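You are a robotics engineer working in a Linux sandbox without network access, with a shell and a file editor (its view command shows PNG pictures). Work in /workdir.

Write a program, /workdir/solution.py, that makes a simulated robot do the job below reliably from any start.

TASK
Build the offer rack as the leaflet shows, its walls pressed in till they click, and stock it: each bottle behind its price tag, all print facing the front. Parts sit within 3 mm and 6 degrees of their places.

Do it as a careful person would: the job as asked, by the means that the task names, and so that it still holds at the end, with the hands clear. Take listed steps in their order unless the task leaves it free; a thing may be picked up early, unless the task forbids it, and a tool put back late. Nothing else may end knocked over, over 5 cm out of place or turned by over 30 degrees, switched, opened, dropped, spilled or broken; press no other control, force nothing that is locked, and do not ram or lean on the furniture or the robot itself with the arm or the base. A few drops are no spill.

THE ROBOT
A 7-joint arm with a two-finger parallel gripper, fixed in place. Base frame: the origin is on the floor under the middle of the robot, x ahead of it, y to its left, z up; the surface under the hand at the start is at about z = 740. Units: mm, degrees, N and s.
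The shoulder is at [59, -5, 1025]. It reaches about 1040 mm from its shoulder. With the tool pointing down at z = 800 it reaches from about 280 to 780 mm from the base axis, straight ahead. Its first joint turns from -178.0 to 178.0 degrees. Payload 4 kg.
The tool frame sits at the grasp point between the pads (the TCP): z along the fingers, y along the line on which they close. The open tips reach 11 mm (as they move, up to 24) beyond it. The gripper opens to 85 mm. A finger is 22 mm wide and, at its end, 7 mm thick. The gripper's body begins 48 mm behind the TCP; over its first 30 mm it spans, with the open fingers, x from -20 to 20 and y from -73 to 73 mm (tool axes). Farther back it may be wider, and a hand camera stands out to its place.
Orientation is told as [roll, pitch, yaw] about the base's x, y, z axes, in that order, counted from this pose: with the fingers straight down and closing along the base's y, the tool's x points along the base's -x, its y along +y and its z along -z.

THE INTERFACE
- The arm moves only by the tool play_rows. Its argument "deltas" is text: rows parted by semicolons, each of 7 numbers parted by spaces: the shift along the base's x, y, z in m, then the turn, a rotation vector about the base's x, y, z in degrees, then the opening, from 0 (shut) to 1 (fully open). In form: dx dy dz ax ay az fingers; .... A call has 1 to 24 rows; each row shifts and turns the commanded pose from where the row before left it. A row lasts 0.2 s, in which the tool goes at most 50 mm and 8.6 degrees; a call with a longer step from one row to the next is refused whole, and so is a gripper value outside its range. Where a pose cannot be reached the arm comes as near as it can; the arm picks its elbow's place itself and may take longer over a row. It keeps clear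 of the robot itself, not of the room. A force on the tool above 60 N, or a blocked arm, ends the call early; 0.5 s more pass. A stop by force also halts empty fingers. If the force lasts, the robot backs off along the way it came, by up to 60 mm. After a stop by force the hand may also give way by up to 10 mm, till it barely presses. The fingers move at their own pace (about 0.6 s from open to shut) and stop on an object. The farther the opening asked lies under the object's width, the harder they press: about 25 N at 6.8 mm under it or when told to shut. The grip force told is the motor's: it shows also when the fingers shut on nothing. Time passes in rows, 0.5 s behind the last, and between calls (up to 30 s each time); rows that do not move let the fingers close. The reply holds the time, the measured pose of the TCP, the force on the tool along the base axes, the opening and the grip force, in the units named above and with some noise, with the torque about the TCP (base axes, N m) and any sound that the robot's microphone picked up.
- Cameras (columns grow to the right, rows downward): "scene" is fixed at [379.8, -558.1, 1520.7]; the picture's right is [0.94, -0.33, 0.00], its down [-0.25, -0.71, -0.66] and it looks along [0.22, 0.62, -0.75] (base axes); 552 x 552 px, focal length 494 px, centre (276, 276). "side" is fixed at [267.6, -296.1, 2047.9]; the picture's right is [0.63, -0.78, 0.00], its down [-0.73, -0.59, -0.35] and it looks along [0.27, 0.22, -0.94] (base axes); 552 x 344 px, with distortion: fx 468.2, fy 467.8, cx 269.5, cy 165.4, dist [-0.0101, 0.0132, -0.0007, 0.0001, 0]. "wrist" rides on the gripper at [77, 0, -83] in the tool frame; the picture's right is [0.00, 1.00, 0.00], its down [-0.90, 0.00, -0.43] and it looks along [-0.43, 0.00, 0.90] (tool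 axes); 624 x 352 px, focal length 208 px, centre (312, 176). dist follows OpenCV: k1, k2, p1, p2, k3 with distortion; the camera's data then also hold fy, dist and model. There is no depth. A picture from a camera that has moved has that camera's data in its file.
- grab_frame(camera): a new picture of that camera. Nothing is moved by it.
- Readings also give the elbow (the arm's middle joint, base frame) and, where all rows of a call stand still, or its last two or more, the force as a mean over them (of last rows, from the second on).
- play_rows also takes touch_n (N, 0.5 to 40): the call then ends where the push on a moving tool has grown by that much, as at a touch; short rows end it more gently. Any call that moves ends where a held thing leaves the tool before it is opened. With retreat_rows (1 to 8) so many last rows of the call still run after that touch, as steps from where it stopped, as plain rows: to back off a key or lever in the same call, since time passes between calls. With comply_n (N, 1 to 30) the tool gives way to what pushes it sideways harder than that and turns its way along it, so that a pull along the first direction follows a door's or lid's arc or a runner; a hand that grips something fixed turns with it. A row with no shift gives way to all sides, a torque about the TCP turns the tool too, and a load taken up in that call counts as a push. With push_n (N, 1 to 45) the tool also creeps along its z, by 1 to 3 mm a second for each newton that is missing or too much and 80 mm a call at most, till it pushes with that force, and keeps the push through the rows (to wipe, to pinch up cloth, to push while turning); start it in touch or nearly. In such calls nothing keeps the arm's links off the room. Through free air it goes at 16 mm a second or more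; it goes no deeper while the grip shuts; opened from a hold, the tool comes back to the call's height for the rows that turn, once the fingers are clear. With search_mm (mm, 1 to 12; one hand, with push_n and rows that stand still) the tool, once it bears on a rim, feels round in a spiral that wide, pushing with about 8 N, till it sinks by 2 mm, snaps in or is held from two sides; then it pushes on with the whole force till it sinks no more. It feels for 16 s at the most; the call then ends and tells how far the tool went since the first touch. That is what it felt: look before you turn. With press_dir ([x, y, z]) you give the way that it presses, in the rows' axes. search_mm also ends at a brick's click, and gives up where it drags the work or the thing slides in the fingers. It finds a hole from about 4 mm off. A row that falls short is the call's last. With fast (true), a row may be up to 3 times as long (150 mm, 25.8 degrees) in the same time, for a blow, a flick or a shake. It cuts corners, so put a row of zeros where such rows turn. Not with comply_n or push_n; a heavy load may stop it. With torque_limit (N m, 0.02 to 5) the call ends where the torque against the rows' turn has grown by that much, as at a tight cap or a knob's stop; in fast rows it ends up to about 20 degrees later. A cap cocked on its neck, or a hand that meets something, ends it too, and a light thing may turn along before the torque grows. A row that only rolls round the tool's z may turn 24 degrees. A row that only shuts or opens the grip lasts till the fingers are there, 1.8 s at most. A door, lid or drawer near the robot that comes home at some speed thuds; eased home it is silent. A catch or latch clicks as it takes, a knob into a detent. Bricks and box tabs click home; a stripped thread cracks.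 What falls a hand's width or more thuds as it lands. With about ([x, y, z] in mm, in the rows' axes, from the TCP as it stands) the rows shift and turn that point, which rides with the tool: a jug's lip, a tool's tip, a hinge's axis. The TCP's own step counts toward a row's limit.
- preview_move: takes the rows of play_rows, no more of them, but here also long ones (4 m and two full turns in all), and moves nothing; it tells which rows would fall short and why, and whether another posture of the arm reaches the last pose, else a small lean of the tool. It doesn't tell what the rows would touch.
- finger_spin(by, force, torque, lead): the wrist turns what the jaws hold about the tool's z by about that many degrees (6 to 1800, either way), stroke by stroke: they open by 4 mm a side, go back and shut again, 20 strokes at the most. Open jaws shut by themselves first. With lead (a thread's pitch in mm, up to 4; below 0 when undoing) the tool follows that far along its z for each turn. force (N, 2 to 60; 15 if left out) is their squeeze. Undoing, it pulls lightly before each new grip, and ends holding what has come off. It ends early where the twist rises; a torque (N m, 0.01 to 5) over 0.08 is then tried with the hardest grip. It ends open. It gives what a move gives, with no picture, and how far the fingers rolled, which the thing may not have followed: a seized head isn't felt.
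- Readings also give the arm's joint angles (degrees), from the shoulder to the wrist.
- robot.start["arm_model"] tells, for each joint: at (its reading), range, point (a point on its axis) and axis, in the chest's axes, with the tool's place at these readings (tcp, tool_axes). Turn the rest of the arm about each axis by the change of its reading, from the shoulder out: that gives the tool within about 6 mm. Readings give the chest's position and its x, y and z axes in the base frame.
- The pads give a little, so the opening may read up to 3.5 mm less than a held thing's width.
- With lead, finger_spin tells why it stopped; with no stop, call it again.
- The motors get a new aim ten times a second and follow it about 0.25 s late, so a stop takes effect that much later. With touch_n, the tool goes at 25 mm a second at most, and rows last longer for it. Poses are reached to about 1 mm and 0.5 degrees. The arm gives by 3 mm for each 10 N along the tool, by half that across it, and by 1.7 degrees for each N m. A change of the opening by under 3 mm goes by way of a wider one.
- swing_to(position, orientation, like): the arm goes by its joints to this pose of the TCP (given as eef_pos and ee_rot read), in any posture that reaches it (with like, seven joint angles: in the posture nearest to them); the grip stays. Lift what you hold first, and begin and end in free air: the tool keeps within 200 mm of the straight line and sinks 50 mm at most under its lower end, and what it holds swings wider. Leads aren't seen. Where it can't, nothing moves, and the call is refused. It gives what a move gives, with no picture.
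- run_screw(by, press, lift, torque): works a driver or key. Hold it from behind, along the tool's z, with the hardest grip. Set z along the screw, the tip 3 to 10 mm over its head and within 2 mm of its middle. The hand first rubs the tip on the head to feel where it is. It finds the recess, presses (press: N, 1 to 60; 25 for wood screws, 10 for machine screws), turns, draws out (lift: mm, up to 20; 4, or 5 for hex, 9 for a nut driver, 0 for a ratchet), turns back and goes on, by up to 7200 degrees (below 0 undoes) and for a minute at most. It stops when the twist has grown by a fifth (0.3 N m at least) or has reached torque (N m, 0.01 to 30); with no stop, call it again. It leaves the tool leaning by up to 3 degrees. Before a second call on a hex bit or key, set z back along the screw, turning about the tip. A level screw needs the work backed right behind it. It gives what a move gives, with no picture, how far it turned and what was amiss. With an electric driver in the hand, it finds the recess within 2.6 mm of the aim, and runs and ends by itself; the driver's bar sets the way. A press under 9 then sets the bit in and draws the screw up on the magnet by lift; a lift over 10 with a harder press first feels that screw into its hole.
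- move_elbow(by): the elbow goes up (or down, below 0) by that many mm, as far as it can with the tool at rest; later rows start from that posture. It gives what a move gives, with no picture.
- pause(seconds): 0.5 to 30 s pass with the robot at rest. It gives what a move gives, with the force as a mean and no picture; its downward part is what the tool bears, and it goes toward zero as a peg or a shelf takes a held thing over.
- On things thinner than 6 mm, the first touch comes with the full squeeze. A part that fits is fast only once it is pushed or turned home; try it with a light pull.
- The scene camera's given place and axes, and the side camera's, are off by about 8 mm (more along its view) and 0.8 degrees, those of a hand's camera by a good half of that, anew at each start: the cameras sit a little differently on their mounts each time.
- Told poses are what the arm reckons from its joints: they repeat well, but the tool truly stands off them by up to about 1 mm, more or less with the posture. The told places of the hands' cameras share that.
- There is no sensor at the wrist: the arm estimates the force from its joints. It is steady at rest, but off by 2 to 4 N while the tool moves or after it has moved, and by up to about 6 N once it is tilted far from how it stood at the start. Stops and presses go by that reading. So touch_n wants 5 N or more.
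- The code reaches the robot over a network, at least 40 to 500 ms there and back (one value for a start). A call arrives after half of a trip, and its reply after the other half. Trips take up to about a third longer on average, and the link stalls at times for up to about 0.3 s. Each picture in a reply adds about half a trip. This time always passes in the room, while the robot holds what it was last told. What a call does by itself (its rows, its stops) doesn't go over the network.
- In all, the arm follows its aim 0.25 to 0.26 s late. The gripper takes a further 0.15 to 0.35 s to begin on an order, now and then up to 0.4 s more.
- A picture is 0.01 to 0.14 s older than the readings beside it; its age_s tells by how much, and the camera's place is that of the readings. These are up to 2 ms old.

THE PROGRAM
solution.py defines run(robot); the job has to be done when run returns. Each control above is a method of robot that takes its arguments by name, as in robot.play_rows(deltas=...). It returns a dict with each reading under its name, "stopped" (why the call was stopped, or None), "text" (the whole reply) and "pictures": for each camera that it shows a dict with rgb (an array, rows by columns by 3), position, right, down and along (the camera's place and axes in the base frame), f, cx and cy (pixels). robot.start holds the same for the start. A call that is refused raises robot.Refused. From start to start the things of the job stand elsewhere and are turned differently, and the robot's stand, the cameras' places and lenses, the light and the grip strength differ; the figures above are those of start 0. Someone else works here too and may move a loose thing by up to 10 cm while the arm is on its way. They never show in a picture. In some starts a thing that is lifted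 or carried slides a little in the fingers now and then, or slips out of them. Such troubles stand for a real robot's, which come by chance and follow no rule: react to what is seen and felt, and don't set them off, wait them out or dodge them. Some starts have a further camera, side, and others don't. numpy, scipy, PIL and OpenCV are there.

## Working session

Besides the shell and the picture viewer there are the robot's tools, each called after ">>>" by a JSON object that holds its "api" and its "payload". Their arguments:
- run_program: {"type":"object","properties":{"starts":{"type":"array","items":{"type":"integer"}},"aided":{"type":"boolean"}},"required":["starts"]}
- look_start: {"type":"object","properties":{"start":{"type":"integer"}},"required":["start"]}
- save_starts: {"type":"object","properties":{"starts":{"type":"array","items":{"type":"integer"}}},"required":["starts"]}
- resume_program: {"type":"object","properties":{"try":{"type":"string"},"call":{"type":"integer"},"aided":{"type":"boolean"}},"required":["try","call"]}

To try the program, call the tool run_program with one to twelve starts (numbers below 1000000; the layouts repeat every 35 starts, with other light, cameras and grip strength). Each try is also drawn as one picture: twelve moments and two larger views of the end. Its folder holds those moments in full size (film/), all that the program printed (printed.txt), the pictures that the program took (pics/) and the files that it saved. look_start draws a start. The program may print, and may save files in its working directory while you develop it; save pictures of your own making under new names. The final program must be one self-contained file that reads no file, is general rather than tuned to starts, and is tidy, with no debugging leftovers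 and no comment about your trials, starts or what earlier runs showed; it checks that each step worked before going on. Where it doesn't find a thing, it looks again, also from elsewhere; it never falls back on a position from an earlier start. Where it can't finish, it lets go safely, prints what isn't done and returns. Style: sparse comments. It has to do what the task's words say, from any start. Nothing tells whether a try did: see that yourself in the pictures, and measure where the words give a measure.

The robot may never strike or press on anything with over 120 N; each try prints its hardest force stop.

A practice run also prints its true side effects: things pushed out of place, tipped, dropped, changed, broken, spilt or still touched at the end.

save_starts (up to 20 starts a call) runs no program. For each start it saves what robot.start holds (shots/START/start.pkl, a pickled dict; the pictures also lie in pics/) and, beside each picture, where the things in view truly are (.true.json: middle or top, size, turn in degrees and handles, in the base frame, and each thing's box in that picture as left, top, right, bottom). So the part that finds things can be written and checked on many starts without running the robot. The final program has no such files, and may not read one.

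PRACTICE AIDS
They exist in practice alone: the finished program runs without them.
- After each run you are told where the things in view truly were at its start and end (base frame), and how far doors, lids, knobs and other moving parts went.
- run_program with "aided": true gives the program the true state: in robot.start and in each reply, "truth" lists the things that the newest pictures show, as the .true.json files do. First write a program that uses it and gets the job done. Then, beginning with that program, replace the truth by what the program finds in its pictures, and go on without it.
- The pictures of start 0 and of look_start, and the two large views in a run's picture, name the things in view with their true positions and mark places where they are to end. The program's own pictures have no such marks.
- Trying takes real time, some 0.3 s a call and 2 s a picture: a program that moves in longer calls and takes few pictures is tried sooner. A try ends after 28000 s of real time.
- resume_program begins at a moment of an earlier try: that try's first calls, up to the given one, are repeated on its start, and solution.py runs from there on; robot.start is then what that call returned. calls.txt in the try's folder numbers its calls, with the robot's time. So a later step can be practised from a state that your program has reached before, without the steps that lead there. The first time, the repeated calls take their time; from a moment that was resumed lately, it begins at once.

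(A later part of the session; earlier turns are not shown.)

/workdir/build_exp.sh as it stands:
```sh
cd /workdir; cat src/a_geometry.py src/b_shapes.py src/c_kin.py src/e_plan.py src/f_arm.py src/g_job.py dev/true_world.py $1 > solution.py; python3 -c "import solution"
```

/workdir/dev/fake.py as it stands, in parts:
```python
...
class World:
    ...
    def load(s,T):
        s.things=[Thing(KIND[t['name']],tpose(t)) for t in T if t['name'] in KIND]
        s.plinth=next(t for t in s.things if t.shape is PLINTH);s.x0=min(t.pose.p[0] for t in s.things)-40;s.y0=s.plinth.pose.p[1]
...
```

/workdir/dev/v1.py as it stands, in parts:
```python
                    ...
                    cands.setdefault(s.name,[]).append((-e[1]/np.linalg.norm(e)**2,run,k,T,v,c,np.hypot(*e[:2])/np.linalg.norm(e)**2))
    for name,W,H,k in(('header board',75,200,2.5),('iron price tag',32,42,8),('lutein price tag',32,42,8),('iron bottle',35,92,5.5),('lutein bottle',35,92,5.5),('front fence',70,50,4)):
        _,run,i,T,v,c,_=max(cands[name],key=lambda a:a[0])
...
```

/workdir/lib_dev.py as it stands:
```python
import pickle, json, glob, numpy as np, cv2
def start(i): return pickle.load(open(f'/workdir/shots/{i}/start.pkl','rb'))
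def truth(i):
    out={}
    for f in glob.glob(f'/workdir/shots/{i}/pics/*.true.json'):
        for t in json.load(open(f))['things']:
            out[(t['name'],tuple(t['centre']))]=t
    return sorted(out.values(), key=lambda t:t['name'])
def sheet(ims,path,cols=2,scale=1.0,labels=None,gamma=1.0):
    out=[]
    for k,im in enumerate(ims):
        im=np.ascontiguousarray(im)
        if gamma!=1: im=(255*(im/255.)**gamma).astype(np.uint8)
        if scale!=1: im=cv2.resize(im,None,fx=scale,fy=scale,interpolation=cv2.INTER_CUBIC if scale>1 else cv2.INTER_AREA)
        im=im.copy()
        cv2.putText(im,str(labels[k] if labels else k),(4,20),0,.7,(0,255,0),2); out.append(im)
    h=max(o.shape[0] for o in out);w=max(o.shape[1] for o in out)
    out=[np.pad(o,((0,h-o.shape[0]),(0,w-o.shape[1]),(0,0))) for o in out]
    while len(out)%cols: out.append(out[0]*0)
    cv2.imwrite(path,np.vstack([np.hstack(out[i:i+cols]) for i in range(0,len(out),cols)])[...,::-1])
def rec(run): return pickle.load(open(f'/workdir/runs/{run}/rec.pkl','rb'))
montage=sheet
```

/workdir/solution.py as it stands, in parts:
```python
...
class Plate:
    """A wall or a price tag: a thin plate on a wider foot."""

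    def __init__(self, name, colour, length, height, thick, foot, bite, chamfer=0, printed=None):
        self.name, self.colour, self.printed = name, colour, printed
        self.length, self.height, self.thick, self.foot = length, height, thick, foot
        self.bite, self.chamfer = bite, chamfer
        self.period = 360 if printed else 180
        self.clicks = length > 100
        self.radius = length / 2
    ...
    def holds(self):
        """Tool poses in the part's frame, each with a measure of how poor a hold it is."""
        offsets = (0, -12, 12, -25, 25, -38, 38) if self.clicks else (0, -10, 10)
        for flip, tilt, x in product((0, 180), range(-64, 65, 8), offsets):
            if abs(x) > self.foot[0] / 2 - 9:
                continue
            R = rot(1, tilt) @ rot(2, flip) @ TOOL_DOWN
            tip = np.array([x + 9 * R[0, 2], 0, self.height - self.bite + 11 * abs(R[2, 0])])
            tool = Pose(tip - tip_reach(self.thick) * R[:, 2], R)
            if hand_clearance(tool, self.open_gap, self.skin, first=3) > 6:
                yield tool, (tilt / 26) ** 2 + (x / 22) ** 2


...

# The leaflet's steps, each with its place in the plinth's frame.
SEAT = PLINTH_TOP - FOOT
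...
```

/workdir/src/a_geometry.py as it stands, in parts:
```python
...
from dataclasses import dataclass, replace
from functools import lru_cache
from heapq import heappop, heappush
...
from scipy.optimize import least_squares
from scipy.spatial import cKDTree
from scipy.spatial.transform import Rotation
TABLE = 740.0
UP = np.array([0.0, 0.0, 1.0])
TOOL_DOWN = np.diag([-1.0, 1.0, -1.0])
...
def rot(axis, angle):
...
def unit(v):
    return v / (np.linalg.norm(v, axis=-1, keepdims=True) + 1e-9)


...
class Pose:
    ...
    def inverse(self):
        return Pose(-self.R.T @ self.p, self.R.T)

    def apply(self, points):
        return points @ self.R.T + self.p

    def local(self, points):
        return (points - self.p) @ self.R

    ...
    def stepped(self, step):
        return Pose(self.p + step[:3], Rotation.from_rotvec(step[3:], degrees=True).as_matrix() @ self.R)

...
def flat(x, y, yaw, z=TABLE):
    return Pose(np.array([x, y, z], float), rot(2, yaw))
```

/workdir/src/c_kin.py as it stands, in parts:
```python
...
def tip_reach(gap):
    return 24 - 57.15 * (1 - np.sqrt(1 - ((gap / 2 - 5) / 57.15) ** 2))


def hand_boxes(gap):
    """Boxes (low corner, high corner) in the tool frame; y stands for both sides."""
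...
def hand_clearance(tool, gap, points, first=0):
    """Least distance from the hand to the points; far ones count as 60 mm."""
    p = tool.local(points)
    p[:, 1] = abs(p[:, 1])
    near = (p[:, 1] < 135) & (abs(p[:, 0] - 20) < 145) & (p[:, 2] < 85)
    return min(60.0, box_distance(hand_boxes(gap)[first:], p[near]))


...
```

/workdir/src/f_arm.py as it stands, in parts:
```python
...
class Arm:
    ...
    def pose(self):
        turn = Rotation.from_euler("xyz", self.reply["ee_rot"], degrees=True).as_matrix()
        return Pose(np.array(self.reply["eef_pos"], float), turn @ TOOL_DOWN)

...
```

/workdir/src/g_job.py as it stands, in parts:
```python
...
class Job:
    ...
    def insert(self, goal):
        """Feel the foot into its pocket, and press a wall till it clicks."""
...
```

View /tmp/a.png

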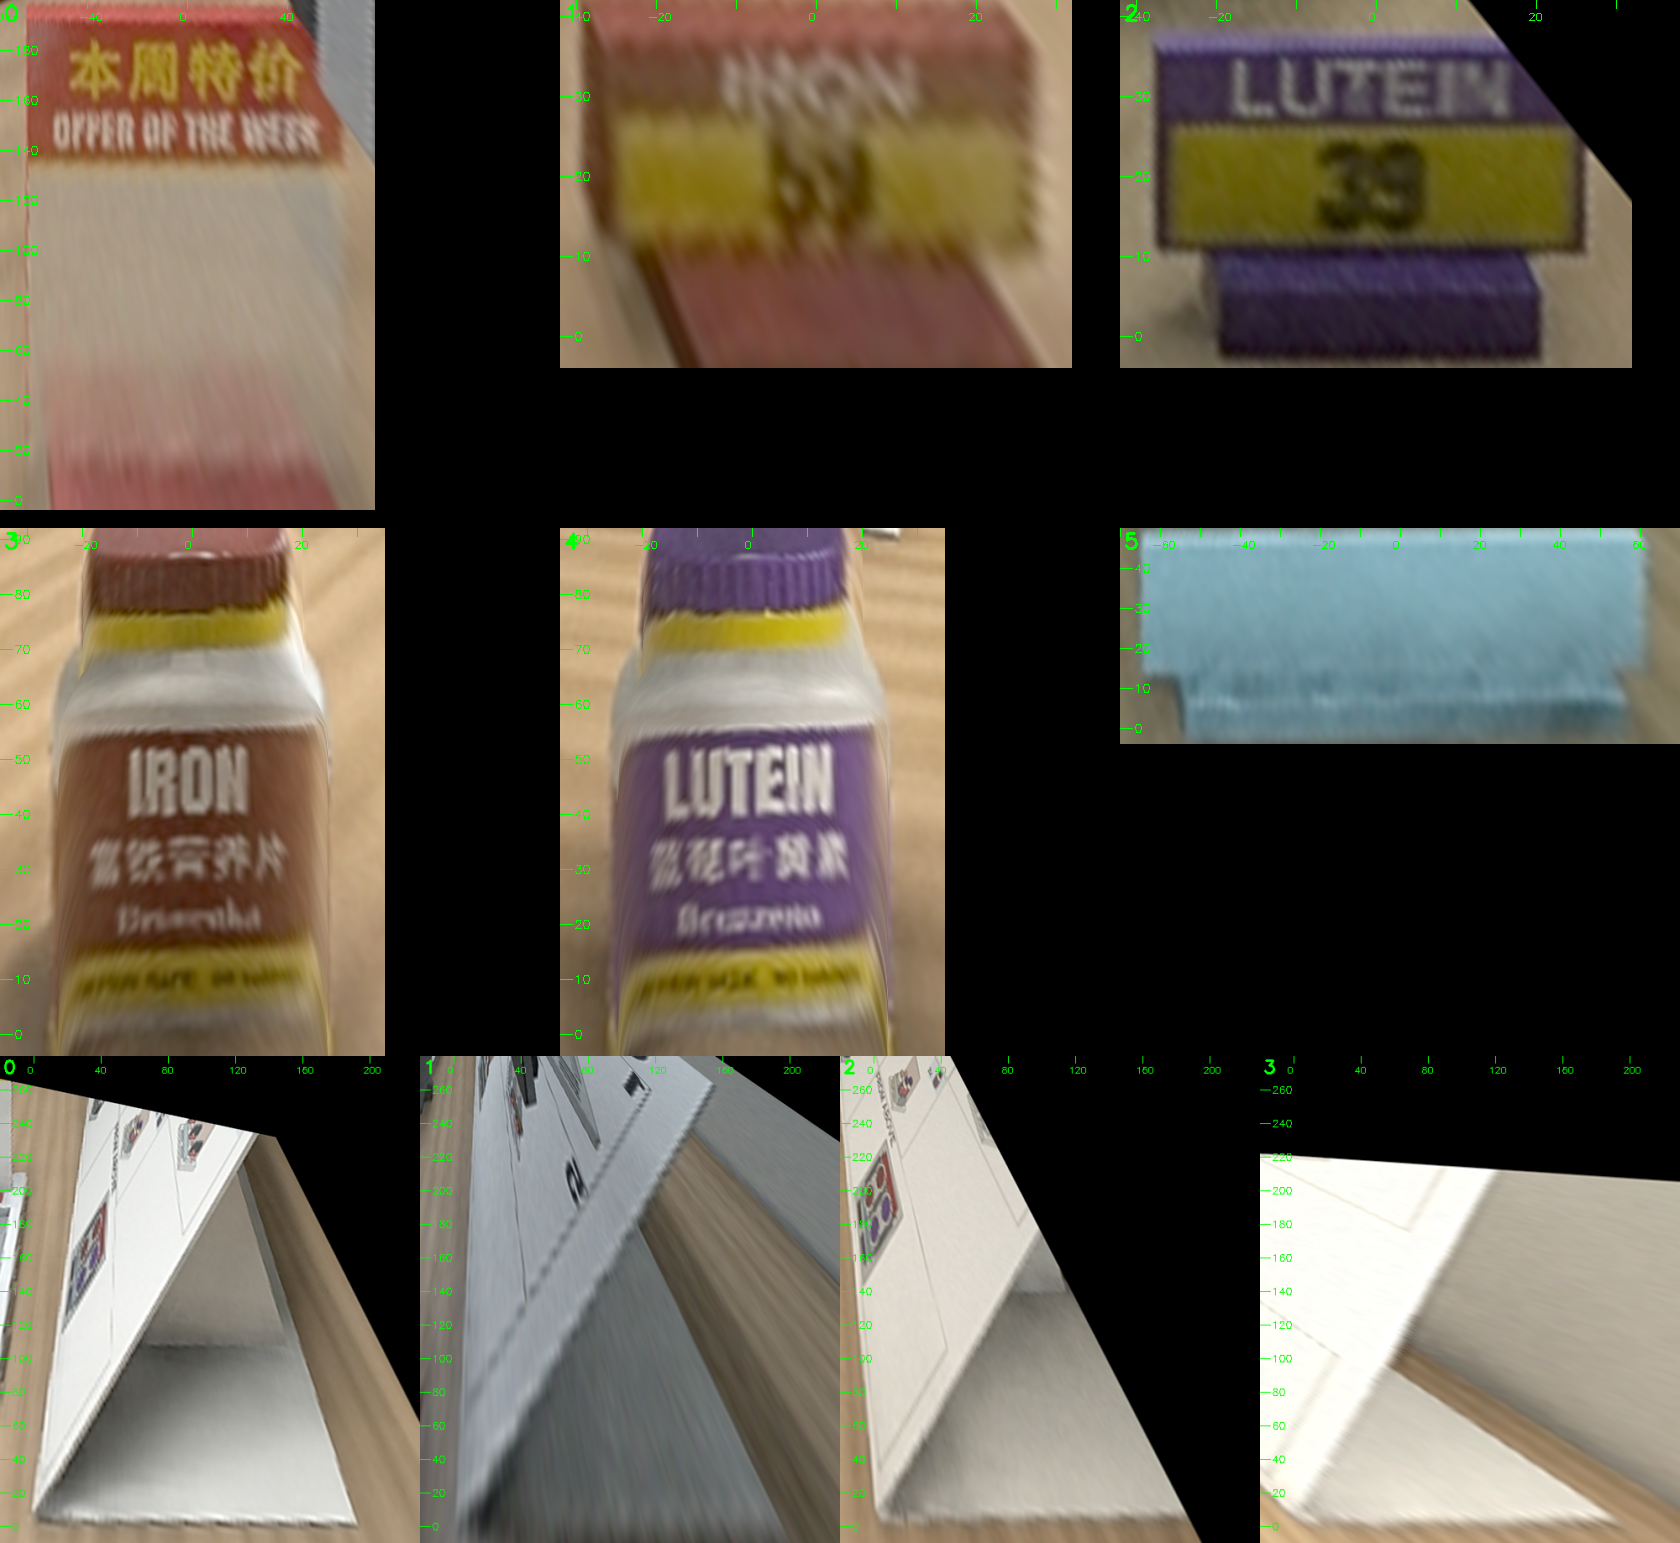

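```bash
cd /workdir && cp -r src src_old && python - <<'EOF'
import re
a=open('src/a_geometry.py').read()
a=a.replace("from functools import lru_cache","from functools import cached_property, lru_cache")
a=a.replace("from scipy.spatial import cKDTree","from scipy.spatial import ConvexHull, cKDTree")
a+='''

HERE = flat(0, 0, 0, 0)


def dot(a, b):
    return (a * b).sum(-1)


def sheet(corner, u, v, step):
    """Points that cover the parallelogram spanned by u and v."""
    a, b = (np.linspace(0, 1, int(np.linalg.norm(w) / step) + 2) for w in (u, v))
    return (np.add(corner, a[:, None, None] * u) + b[:, None] * v).reshape(-1, 3)


def ring(radius, z, sides=32):
    return radius * rot(2, np.arange(sides) * 360 / sides)[:, :, 0] + z * UP


class Solid:
    """The convex hull of some corners."""

    def __init__(self, corners):
        self.hull = ConvexHull(np.array(list(corners), float))
        self.corners = self.hull.points
        self.planes = np.unique(self.hull.equations.round(4) + 0.0, axis=0).astype(np.float32)

    def hit(self, eye, rays):
        """How far along each ray the solid begins (inf: it is missed)."""
        slope = self.planes[:, :3] @ rays.T.astype(np.float32) + np.float32(1e-9)
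        reach = -(self.planes @ np.r_[eye, 1]).astype(np.float32)[:, None] / slope
        enter, leave = np.where(slope < 0, reach, -np.inf).max(0), np.where(slope > 0, reach, np.inf).min(0)
        return np.where((enter < leave) & (enter > 0), enter, np.inf)

    def distance(self, points):
        """About how far outside the points lie; negative within."""
        return (points @ self.planes[:, :3].T + self.planes[:, 3]).max(-1)

    def creases(self):
        """The ends of each edge and the normals of its two faces."""
        hull = self.hull
        for k, others in enumerate(hull.neighbors):
            for j, other in enumerate(others):
                normals = hull.equations[[k, other], :3]
                if other > k and normals[0] @ normals[1] < 0.9999:
                    yield *self.corners[np.delete(hull.simplices[k], j)], *normals


def box(low, high):
    return Solid(product(*zip(low, high)))
'''
open('src/a_geometry.py','w').write(a)
EOF
cat > src/b_shapes.py <<'EOF'


# ---------------------------------------------------------------- the parts
# A part's frame stands under its middle, with x along its length and the print facing -y.

WOOD, FLOOR, WHITE, RED, BLUE, DARK, PURPLE, YELLOW, OTHER = range(9)
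FOOT = 10.0
PLINTH_TOP = 22.0


class Shape:
    period, edge_step = 360, 4.0

    def paint(self, points):
        return np.full(len(points), self.colour)

    def lines(self):
        for solid in self.solids:
            yield from solid.creases()

    def distance(self, points):
        return np.min([solid.distance(points) for solid in self.solids], 0)

    @cached_property
    def corners(self):
        return np.vstack([solid.corners for solid in self.solids])

    @cached_property
    def patches(self):
        """Points spread over the surface, in no order, with their outward areas and their paint."""
        facets = np.vstack([solid.corners[solid.hull.simplices] for solid in self.solids])
        normals = np.vstack([solid.hull.equations[:, :3] for solid in self.solids])
        areas = np.linalg.norm(np.cross(facets[:, 1] - facets[:, 0], facets[:, 2] - facets[:, 0]), axis=1) / 2
        k = np.arange(1, 521)
        facet = np.searchsorted(np.cumsum(areas), k * 0.819173 % 1 * areas.sum())
        a, b = np.sqrt(k * 0.671044 % 1), k * 0.549700 % 1
        points = np.einsum("ij,jik->jk", np.array([1 - a, a * b, a * (1 - b)]), facets[facet])
        outside = self.distance(points + 0.3 * normals[facet]) > 0
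        return points[outside], normals[facet[outside]] * areas.sum() / len(k), self.paint(points[outside])

    @cached_property
    def edges(self):
        """Points along the edges, each with the edge's direction and the normals on its two sides."""
        found = []
        for start, end, a, b in self.lines():
            steps = max(1, round(np.linalg.norm(end - start) / self.edge_step))
            found += [(start + (k + 0.5) / steps * (end - start), unit(end - start), a, b) for k in range(steps)]
        return np.array(found).transpose(1, 0, 2)


class Plate(Shape):
    """A wall or a price tag: a thin plate on a wider foot."""

    def __init__(self, name, colour, length, height, thick, foot, bite, chamfer=0, panel=None):
        self.name, self.colour, self.panel = name, colour, panel
        self.length, self.height, self.thick, self.foot = length, height, thick, foot
        self.bite, self.chamfer = bite, chamfer
        self.period = 360 if panel else 180
        self.clicks = length > 100
        self.radius = length / 2
        self.edge_step = min(length / 20, 4.0)
        self.width = thick
        self.open_gap, self.lift = 22, 58 if chamfer else 42
        self.release_gap = 14 if self.clicks else 8
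        outline = (self.radius, FOOT), (self.radius, height - chamfer), (self.radius - chamfer, height)
        self.solids = (Solid((sx * x, sy * thick / 2, z) for (x, z), sx, sy in product(outline, (-1, 1), (-1, 1))),
                       box((-foot[0] / 2, -foot[1] / 2, 0), (foot[0] / 2, foot[1] / 2, FOOT)))
        face = sheet((-length / 2, 0, FOOT), (length, 0, 0), (0, 0, height - FOOT), 6)
        face = face[length / 2 - abs(face[:, 0]) + height - face[:, 2] >= chamfer - 1]
        top = sheet((-foot[0] / 2, -foot[1] / 2, FOOT), (foot[0], 0, 0), (0, foot[1], 0), 8)
        side = np.array([0, thick / 2, 0])
        self.skin = np.vstack([face + side, face - side, top, top * (1, 1, 0)])

    def paint(self, points):
        colour, top = self.panel or (self.colour, 0)
        x, y, z = points.T
        printed = (y < 0.1 - self.thick / 2) & (z > FOOT + 1) & (z < top) & (abs(x) < self.radius - 1)
        return np.where(printed, colour, self.colour)

    def holds(self):
        """Tool poses in the part's frame, each with a measure of how poor a hold it is."""
        offsets = (0, -12, 12, -25, 25, -38, 38) if self.clicks else (0, -10, 10)
        for flip, tilt, x in product((0, 180), range(-64, 65, 8), offsets):
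            if abs(x) > self.foot[0] / 2 - 9:
                continue
            R = rot(1, tilt) @ rot(2, flip) @ TOOL_DOWN
            tip = np.array([x + 9 * R[0, 2], 0, self.height - self.bite + 11 * abs(R[2, 0])])
            tool = Pose(tip - tip_reach(self.thick) * R[:, 2], R)
            if hand_clearance(tool, self.open_gap, self.skin, first=3) > 6:
                yield tool, (tilt / 26) ** 2 + (x / 22) ** 2


class Bottle(Shape):
    height, radius, cap_foot = 85.0, 24.5, 67.0
    width, open_gap, release_gap, lift = 40, 60, 47, 94
    clicks = False
    body = (23.5, 0), (24.5, 3), (24.5, 58), (23, 63), (19, 67)
    cap = (20, 67), (20, 85)
    solids = tuple(Solid(np.vstack([ring(r, z) for r, z in profile])) for profile in (body, cap))
    skin = np.vstack([ring(24.5, z, 24) for z in range(0, 61, 10)] + [ring(r, z, 24) for r, z in (*cap, (20, 76), (10, 85))])

    def __init__(self, name, colour):
        self.name, self.colour = name, colour

    def paint(self, points):
        bands = np.array([WHITE, YELLOW, self.colour, WHITE, YELLOW, self.colour])
        return bands[np.searchsorted((5, 15, 55, 67.5, 74), points[:, 2])]

    def holds(self):
        for turn, tilt in product(range(0, 360, 15), (0, 12, -12, 20, -20, 30, -30, 40, -40)):
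            R = rot(2, turn) @ rot(1, tilt) @ TOOL_DOWN
            tip = self.cap_foot + 7 * abs(np.sin(np.radians(tilt)))
            behind = tip_reach(self.width) - (78 - tip) / abs(R[2, 2])
            yield Pose(78 * UP - behind * R[:, 2], R), ((tilt + 6) / 26) ** 2


class Plinth(Shape):
    name, colour, edge_step = "plinth", WHITE, 7.0
    size, height, radius = (152.0, 172.0), PLINTH_TOP, 115.0
    pockets = ((0, 63.5, 111.2, 23.2), (0, -48, 111.2, 13.2),
               (-59, 7.5, 13.2, 77.4), (0, 7.5, 13.2, 77.4), (59, 7.5, 13.2, 77.4),
               (-29.5, -69.2, 41.2, 13.2), (29.5, -69.2, 41.2, 13.2))
    solids = box((-76, -86, 0), (76, 86, PLINTH_TOP)),
    skin = sheet((-76, -86, PLINTH_TOP), (152, 0, 0), (0, 172, 0), 8)

    def lines(self):
        yield from super().lines()
        for x, y, width, depth in self.pockets:
            rim = np.array([(x + a * width / 2, y + b * depth / 2, PLINTH_TOP) for a, b in ((-1, -1), (1, -1), (1, 1), (-1, 1))])
            for start, end in zip(rim, np.roll(rim, 1, 0)):
                yield start, end, UP, UP


class Leaflet(Shape):
    """The leaning board on its base sheet; its frame stands under the middle of its lower edge."""
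    name, colour, edge_step = "leaflet", WHITE, 10.0
    height, radius = 265.0, 250.0
    solids = (Solid((x, y, z) for x in (-210, 210) for y, z in ((0, 2), (4, 0), (152, 265), (156, 263))),
              box((-210, 2, 0), (210, 190, 3)))
    skin = np.vstack([sheet((-210, 0, 0), (420, 0, 0), (0, 152, 265), 10),
                      sheet((-210, 190, 0), (420, 0, 0), (0, -38, 265), 20)])


PLINTH, LEAFLET = Plinth(), Leaflet()
HEADER = Plate("header board", RED, 128, 188, 3, (110, 22), bite=27, panel=(WHITE, 132))
FENCE = Plate("front fence", BLUE, 128, 44, 4, (110, 12), bite=22)
DIVIDER = Plate("divider", DARK, 105, 56, 4, (76.4, 12), bite=24, chamfer=16)
IRON_TAG = Plate("iron price tag", RED, 54, 36, 3, (40, 12), bite=18, panel=(YELLOW, 26.5))
LUTEIN_TAG = Plate("lutein price tag", PURPLE, 54, 36, 3, (40, 12), bite=18, panel=(YELLOW, 26.5))
IRON, LUTEIN = Bottle("iron bottle", RED), Bottle("lutein bottle", PURPLE)

# The leaflet's steps, each with its place in the plinth's frame.
SEAT = PLINTH_TOP - FOOT
STEPS = (
    (HEADER, flat(0, 63.5, 0, SEAT)),
    (FENCE, flat(0, -48, 0, SEAT)),
    (DIVIDER, flat(0, 7.5, 90, SEAT)),
    (DIVIDER, flat(-59, 7.5, 90, SEAT)),
    (DIVIDER, flat(59, 7.5, 90, SEAT)),
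    (IRON_TAG, flat(-29.5, -69.2, 0, SEAT)),
    (LUTEIN_TAG, flat(29.5, -69.2, 0, SEAT)),
    (IRON, flat(-29.5, 34.5, 0, PLINTH_TOP)),
    (IRON, flat(-29.5, -19.5, 0, PLINTH_TOP)),
    (LUTEIN, flat(29.5, 34.5, 0, PLINTH_TOP)),
    (LUTEIN, flat(29.5, -19.5, 0, PLINTH_TOP)),
)
HALF_TURN = flat(0, 0, 180, 0)


@dataclass(eq=False)
class Thing:
    shape: Shape
    pose: Pose
    place: Pose = None

    @property
    def skin(self):
        return self.pose.apply(self.shape.skin)


@lru_cache(maxsize=None)
def holds(shape):
    return sorted(shape.holds(), key=lambda hold: hold[1])
EOF
cat > src/d1_view.py <<'EOF'


# ---------------------------------------------------------------- pictures

PALETTE = ()
WOOD_TINT = np.array([0.25, -0.33])


def colour_features(rgb, tint):
    """Log colour of each pixel against the wood around it, and the tint of this picture's wood."""
    red, green, blue = np.log(cv2.GaussianBlur(rgb.astype(np.float32), (0, 0), 0.7) + 10).transpose(2, 0, 1)
    colour = np.dstack([red - green, blue - green, (red + green + blue) / 3])
    small = cv2.resize(colour, None, fx=1 / 8, fy=1 / 8, interpolation=cv2.INTER_NEAREST)
    lit = np.clip((small[..., 2] - 3.6) / 0.5, 0, 1)
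    wood = np.r_[tint, 4.8]
    for spread in (0.11, 0.09, 0.08, 0.08):
        weight = lit * np.exp(-(((small[..., :2] - wood[:2]) / (spread, 1.3 * spread)) ** 2).sum(2) / 2)
        wood = (np.tensordot(weight, small, 2) + 25 * np.r_[tint, 4.8]) / (weight.sum() + 25)
    spread = cv2.GaussianBlur(np.dstack([small * weight[..., None], weight]), (0, 0), 5)
    around = (spread[..., :3] + 0.03 * wood) / (spread[..., 3:] + 0.03)
    return colour - cv2.resize(around.astype(np.float32), rgb.shape[1::-1]), wood[:2]


class View:
    """One picture of the wrist camera."""

    def __init__(self, picture, tool, gap, tint, mount):
        self.rgb, self.tool, self.gap = np.asarray(picture["rgb"])[..., :3], tool, gap
        u, _, vt = np.linalg.svd(np.array([picture["right"], picture["down"], picture["along"]]).T)
        self.told = Pose(np.array(picture["position"], float), u @ vt)
        self.focal, self.centre = picture["f"], np.array([picture["cx"], picture["cy"]]) - 0.5
        self.size = np.array(self.rgb.shape[1::-1])
        self.features, self.tint = colour_features(self.rgb, tint)
        grid = np.mgrid[0.5:self.size[1]:2, 0.5:self.size[0]:2][::-1].transpose(1, 2, 0)
        self.rays = np.dstack([(grid - self.centre) / self.focal, np.ones(grid.shape[:2])])
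        self.remount(mount)

    def remount(self, mount):
        """Take this as the camera's true pose against its told one (None: not yet known)."""
        self.camera = self.told @ (mount or HERE)
        self.layers = {}
        slack = 1.0 if mount else 4.0
        hand = np.zeros(self.rgb.shape[:2], np.uint8)
        for (low, high), side in product(hand_boxes(self.gap)[:4], (1, -1)):
            corners = np.array(list(product(*zip(low - slack, high + slack)))) * (1, side, 1)
            pixels, _ = self.project(self.tool.apply(corners))
            cv2.fillConvexPoly(hand, cv2.convexHull(pixels.round().astype(np.int32)), 1)
        self.open = hand == 0

    def project(self, points, camera=None):
        seen = (camera or self.camera).local(points)
        return seen[..., :2] / np.maximum(seen[..., 2:], 5) * self.focal + self.centre, seen[..., 2]

    def index(self, pixels, depth, border=0):
        """Row and column of each pixel, and whether it is in the picture and clear of the hand."""
        whole = np.clip(pixels + 0.5, 0, self.size - 1).astype(int)
        inside = (depth > 20) & (abs(pixels - (self.size - 1) / 2) < self.size / 2 - border).all(-1)
        return whole[..., 1], whole[..., 0], inside & self.open[whole[..., 1], whole[..., 0]]

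    def layer(self, shape, pose):
        """The window that a thing covers, with its depth and paint there, at half size."""
        if (shape, pose) not in self.layers:
            pixels, ahead = self.project(pose.apply(shape.corners))
            low, high = (np.clip(corner / 2, 0, self.size // 2).astype(int) for corner in (pixels.min(0), pixels.max(0) + 2))
            window = slice(low[1], high[1] * (ahead.max() > 0)), slice(low[0], high[0])
            eye = pose.inverse() @ self.camera
            rays = self.rays[window].reshape(-1, 3) @ eye.R.T
            depth = np.min([solid.hit(eye.p, rays) for solid in shape.solids], 0)
            paint = shape.paint(eye.p + np.minimum(depth, 1e4)[:, None] * rays)
            size = self.rays[window].shape[:2]
            self.layers[shape, pose] = window, depth.reshape(size), paint.reshape(size)
        return self.layers[shape, pose]

    def render(self, things):
        """Depth, paint and index of the nearest thing at each pixel, at half size."""
        depth = np.full(self.rays.shape[:2], np.inf, np.float32)
        paint, owner = np.full((2, *depth.shape), -1, np.int8)
        for k, thing in enumerate(things):
            window, own_depth, own_paint = self.layer(thing.shape, thing.pose)
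            nearer = own_depth < depth[window]
            depth[window][nearer], paint[window][nearer], owner[window][nearer] = own_depth[nearer], own_paint[nearer], k
        return depth, paint, owner
EOF
cat > dev/vb.py <<'EOF'
import sys,os,time; sys.path.insert(0,'/workdir')
from lib_dev import *
for n in('a_geometry','b_shapes','c_kin','d1_view','d2_fit','d3_world'):
    f=f'/workdir/src/{n}.py'
    if os.path.exists(f): exec(compile(open(f).read(),f,'exec'))
np.set_printoptions(suppress=True,linewidth=170,precision=2)
KIND={'rack plinth':PLINTH,'red header board':HEADER,'blue front fence':FENCE,'grey divider':DIVIDER,'brown price tag':IRON_TAG,'purple price tag':LUTEIN_TAG,'small iron bottle':IRON,'small lutein bottle':LUTEIN,'leaflet':LEAFLET}
def tpose(t):
    p=flat(*t['centre'][:2],t['yaw']+(90 if 'div' in t['name'] else 0),round(t['centre'][2]-t['size'][2]/2+.4))
    return p@flat(0,-96.5,0,0) if t['name']=='leaflet' else p
CAL=pickle.load(open('/workdir/dev/cal.pkl','rb'))
RUNS=list(CAL)
def mkview(v,run,tint=None,cal=True): return View(v['pic'],Pose(*v['tool']),v['gap'],WOOD_TINT if tint is None else tint,HERE.stepped(CAL[run]) if cal else None)
def tthings(v): return [Thing(KIND[t['name']],tpose(t)) for t in v['truth'] if t['name'] in KIND and t['tilt']<3]
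COL=np.array([(200,160,110),(70,35,10),(255,255,255),(230,20,20),(80,200,255),(70,70,80),(150,50,230),(255,230,0),(0,200,0),(0,0,0)],'u1')
EOF
cat > dev/v2.py <<'EOF'
from vb import *
ims=[]
run='010_start101';R=rec(run)
for k in (1,4,12,25,43,55):
    t0=time.time();V=mkview(R[k],run);t1=time.time();d,p,o=V.render(tthings(R[k]));print(t1-t0,time.time()-t1,V.tint)
    im=(255*(V.rgb/255)**.6).astype('u1');p2=np.kron(p,np.ones((2,2),'i1'))
    e=cv2.Canny(((p2+1)*25).astype('u1'),5,5)>0;im[e]=(0,255,0);im[cv2.Canny(V.open.astype('u1')*255,5,5)>0]=(255,0,255);ims.append(im)
montage(ims,'/tmp/a.png',2,1.2)
EOF
cd dev && rm -f /tmp/a.png && OMP_NUM_THREADS=1 python v2.py
```

```text
0.016654253005981445 0.007477521896362305 [ 0.13 -0.18]
0.0075991153717041016 0.005101680755615234 [ 0.12 -0.18]
0.005548238754272461 0.003247499465942383 [ 0.1  -0.16]
0.004725456237792969 0.009189367294311523 [ 0.12 -0.18]
0.00534820556640625 0.008933067321777344 [ 0.11 -0.17]
0.004801750183105469 0.006716728210449219 [ 0.12 -0.17]
```

View /tmp/a.png

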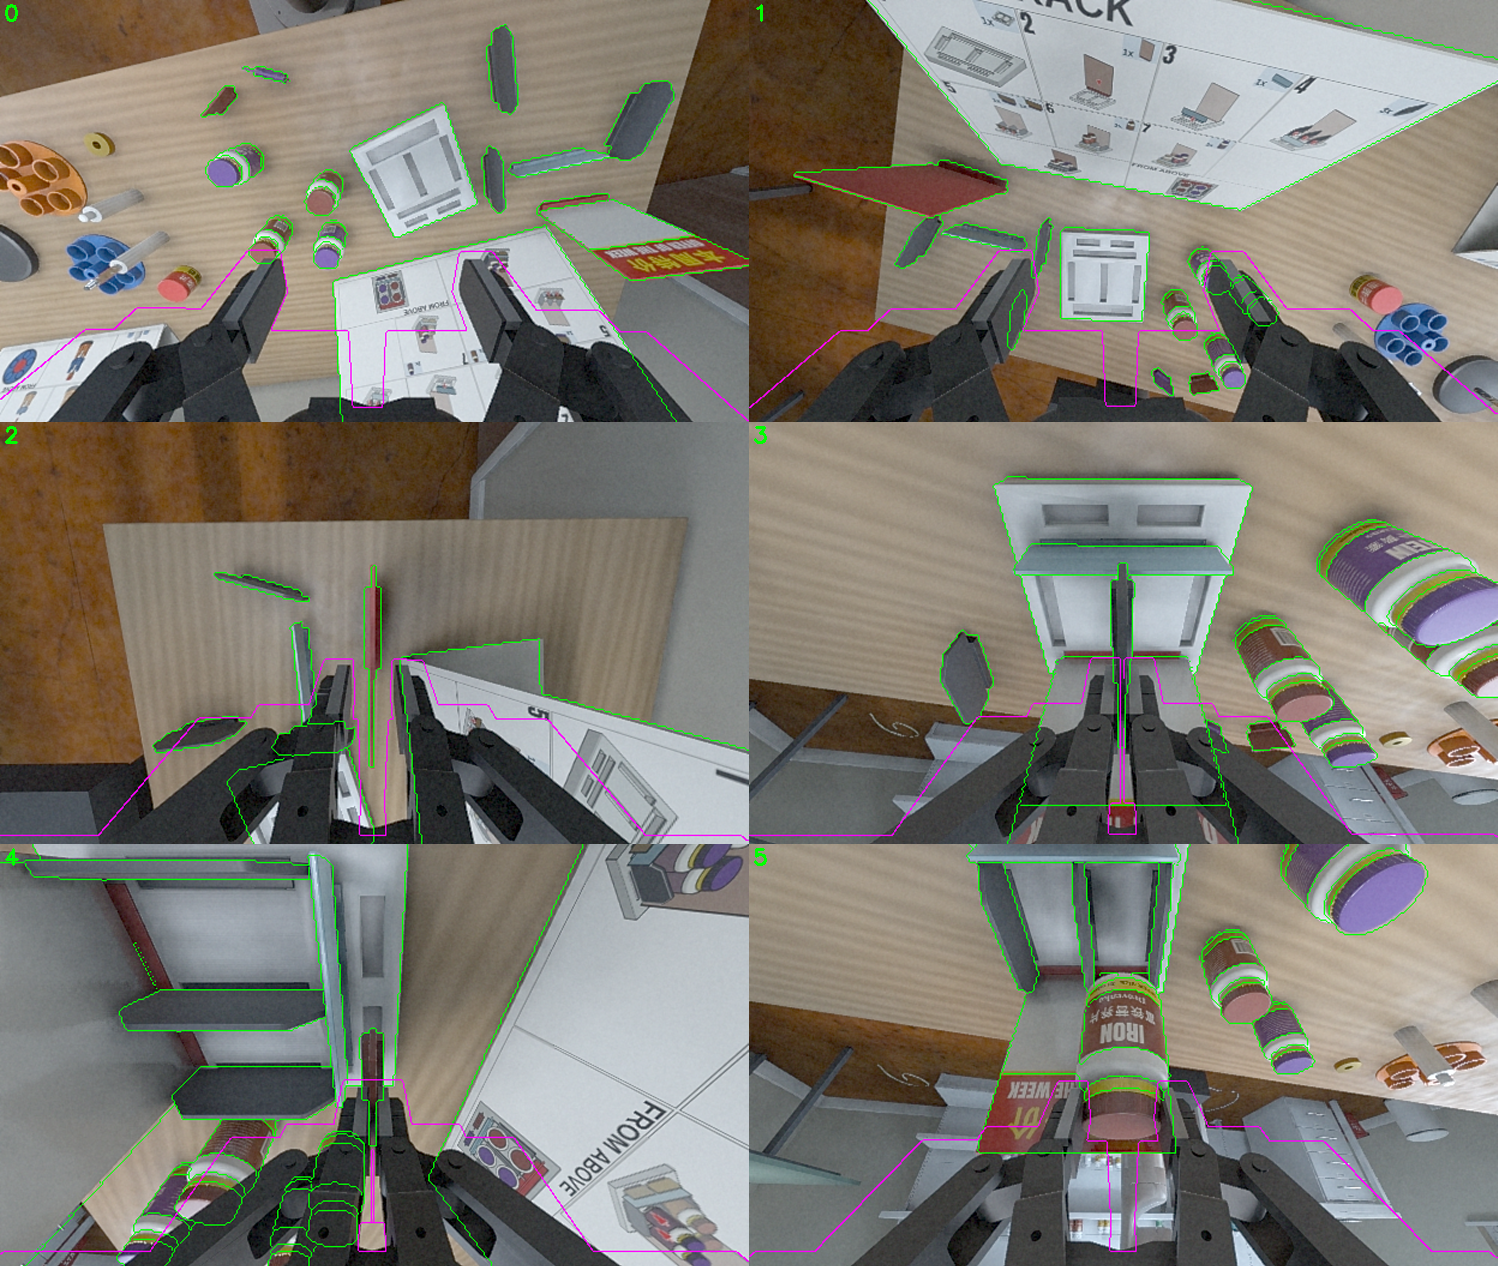

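```bash
cd /workdir && cat > dev/v3.py <<'EOF'
from vb import *
rng=np.random.default_rng(0)
X=[];Y=[];M=[]
for ri,run in enumerate(RUNS):
    R=rec(run);tint=WOOD_TINT
    for _ in range(2): tint=np.median([mkview(v,run,tint).tint for v in R[:6]],0)
    P0=np.array([t['centre'][:2] for v in R[:6] for t in v['truth'] if t['name'] in KIND and t['name']!='leaflet'])
    leaf=[t for v in R[:14] for t in tthings(v) if t.shape is LEAFLET and t.pose.p[1]>-150][:1]
    tints=[]
    for k,v in enumerate(R):
        if any(t['tilt']>=3 for t in v['truth'] if t['name'] in KIND): continue
        V=mkview(v,run,tint);tints.append(V.tint);T=[t for t in tthings(v) if t.shape is not LEAFLET]+leaf
        d,p,o=V.render(T)
        rays=V.rays@V.camera.R.T;t=(TABLE-V.camera.p[2])/np.minimum(rays[...,2],-1e-3);G=V.camera.p+rays*t[...,None]
        lab=p.astype(int).copy();sub=np.where(o>=0,np.array([list(KIND.values()).index(t.shape) for t in T]+[0])[o],-1)
        lab[(o<0)&(G[...,0]>P0[:,0].min()-15)&(G[...,0]<P0[:,0].max()+15)&(G[...,1]>P0[:,1].min())&(G[...,1]<P0[:,1].max()+15)]=WOOD
        f=V.features[::2,::2]
        lab[(o<0)&(G[...,0]<P0[:,0].min()-90)&(f[...,0]>.08)&(f[...,2]<-.3)&(rays[...,2]<-.6)]=FLOOR
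        lab[(sub==8)&(abs(f[...,0]+.2)>.25)]=-1
        lab[~V.open[::2,::2]]=-1
        key=(lab*20+sub+30).astype('i2');ok=cv2.erode(key,np.ones((3,3)))==cv2.dilate(key,np.ones((3,3)))
        glare=np.degrees(np.arccos(-unit(rays)[...,2]))
        for c in np.unique(key[ok&(lab>=0)]):
            i=np.argwhere(ok&(key==c));i=i[rng.choice(len(i),min(len(i),40 if k>=6 else 200),replace=False)];i=tuple(i.T)
            X.append(np.c_[f[i],glare[i],V.rgb[::2,::2][i]]);Y.append(np.c_[lab[i],sub[i],np.full(len(i[0]),ri),np.full(len(i[0]),k)])
    print(run,tint,np.std(tints,0),abs(np.array(tints)-tint).max(0))
X=np.vstack(X);Y=np.vstack(Y);np.savez('/workdir/dev/pix.npz',X=X,Y=Y);print(np.bincount(Y[:,0]))
EOF
cat > dev/v4.py <<'EOF'
from vb import *
D=np.load('/workdir/dev/pix.npz');X,Y=D['X'],D['Y']
rng=np.random.default_rng(0);ims=[]
i=np.concatenate([rng.choice(np.where(Y[:,0]==c)[0],6000) for c in range(8)]);rng.shuffle(i)
for a,b,ra,rb in((0,1,(-1,1.3),(-1.4,1.6)),(0,2,(-1,1.3),(-2,1.2)),(1,2,(-1.4,1.6),(-2,1.2))):
    im=np.zeros((600,600,3),'u1')+(0,40,0);im=im.astype('u1')
    u=((X[i,a]-ra[0])/(ra[1]-ra[0])*600).astype(int).clip(0,599);w=((rb[1]-X[i,b])/(rb[1]-rb[0])*600).astype(int).clip(0,599)
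    C=COL.copy();C[1]=(255,120,0);C[5]=(120,120,140)
    im[w,u]=C[Y[i,0]]
    for g in np.arange(-2,2,.5):
        cv2.putText(im,str(g),(int((g-ra[0])/(ra[1]-ra[0])*600),595),0,.4,(0,255,0));cv2.putText(im,str(g),(0,int((rb[1]-g)/(rb[1]-rb[0])*600)),0,.4,(0,255,0))
    ims.append(im)
montage(ims,'/tmp/a.png',3)
EOF
cd dev && rm -f /tmp/a.png && OMP_NUM_THREADS=1 python v3.py && python v4.py
```

```text
010_start101 [ 0.12 -0.17] [0.04 0.05] [0.15 0.17]
010_start102 [ 0.17 -0.2 ] [0.02 0.02] [0.04 0.05]
010_start103 [ 0.1  -0.23] [0.01 0.02] [0.02 0.05]
010_start104 [ 0.2 -0.3] [0.01 0.01] [0.02 0.03]
010_start105 [ 0.14 -0.21] [0.01 0.02] [0.04 0.05]
010_start106 [ 0.17 -0.24] [0.02 0.03] [0.1  0.14]
010_start107 [ 0.08 -0.22] [0.02 0.02] [0.09 0.1 ]
010_start108 [ 0.14 -0.21] [0.02 0.03] [0.13 0.17]
010_start109 [ 0.09 -0.26] [0.02 0.01] [0.04 0.05]
010_start110 [ 0.13 -0.22] [0.01 0.02] [0.04 0.06]
010_start111 [ 0.15 -0.25] [0.01 0.02] [0.03 0.05]
010_start112 [ 0.23 -0.27] [0.01 0.01] [0.03 0.04]
009_start0 [ 0.17 -0.29] [0.01 0.02] [0.04 0.07]
009_start19 [ 0.22 -0.29] [0.01 0.02] [0.05 0.08]
009_start24 [ 0.15 -0.19] [0.01 0.01] [0.06 0.09]
[ 56360  45222 166169  83541  33220  44664  51126  25707]
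```

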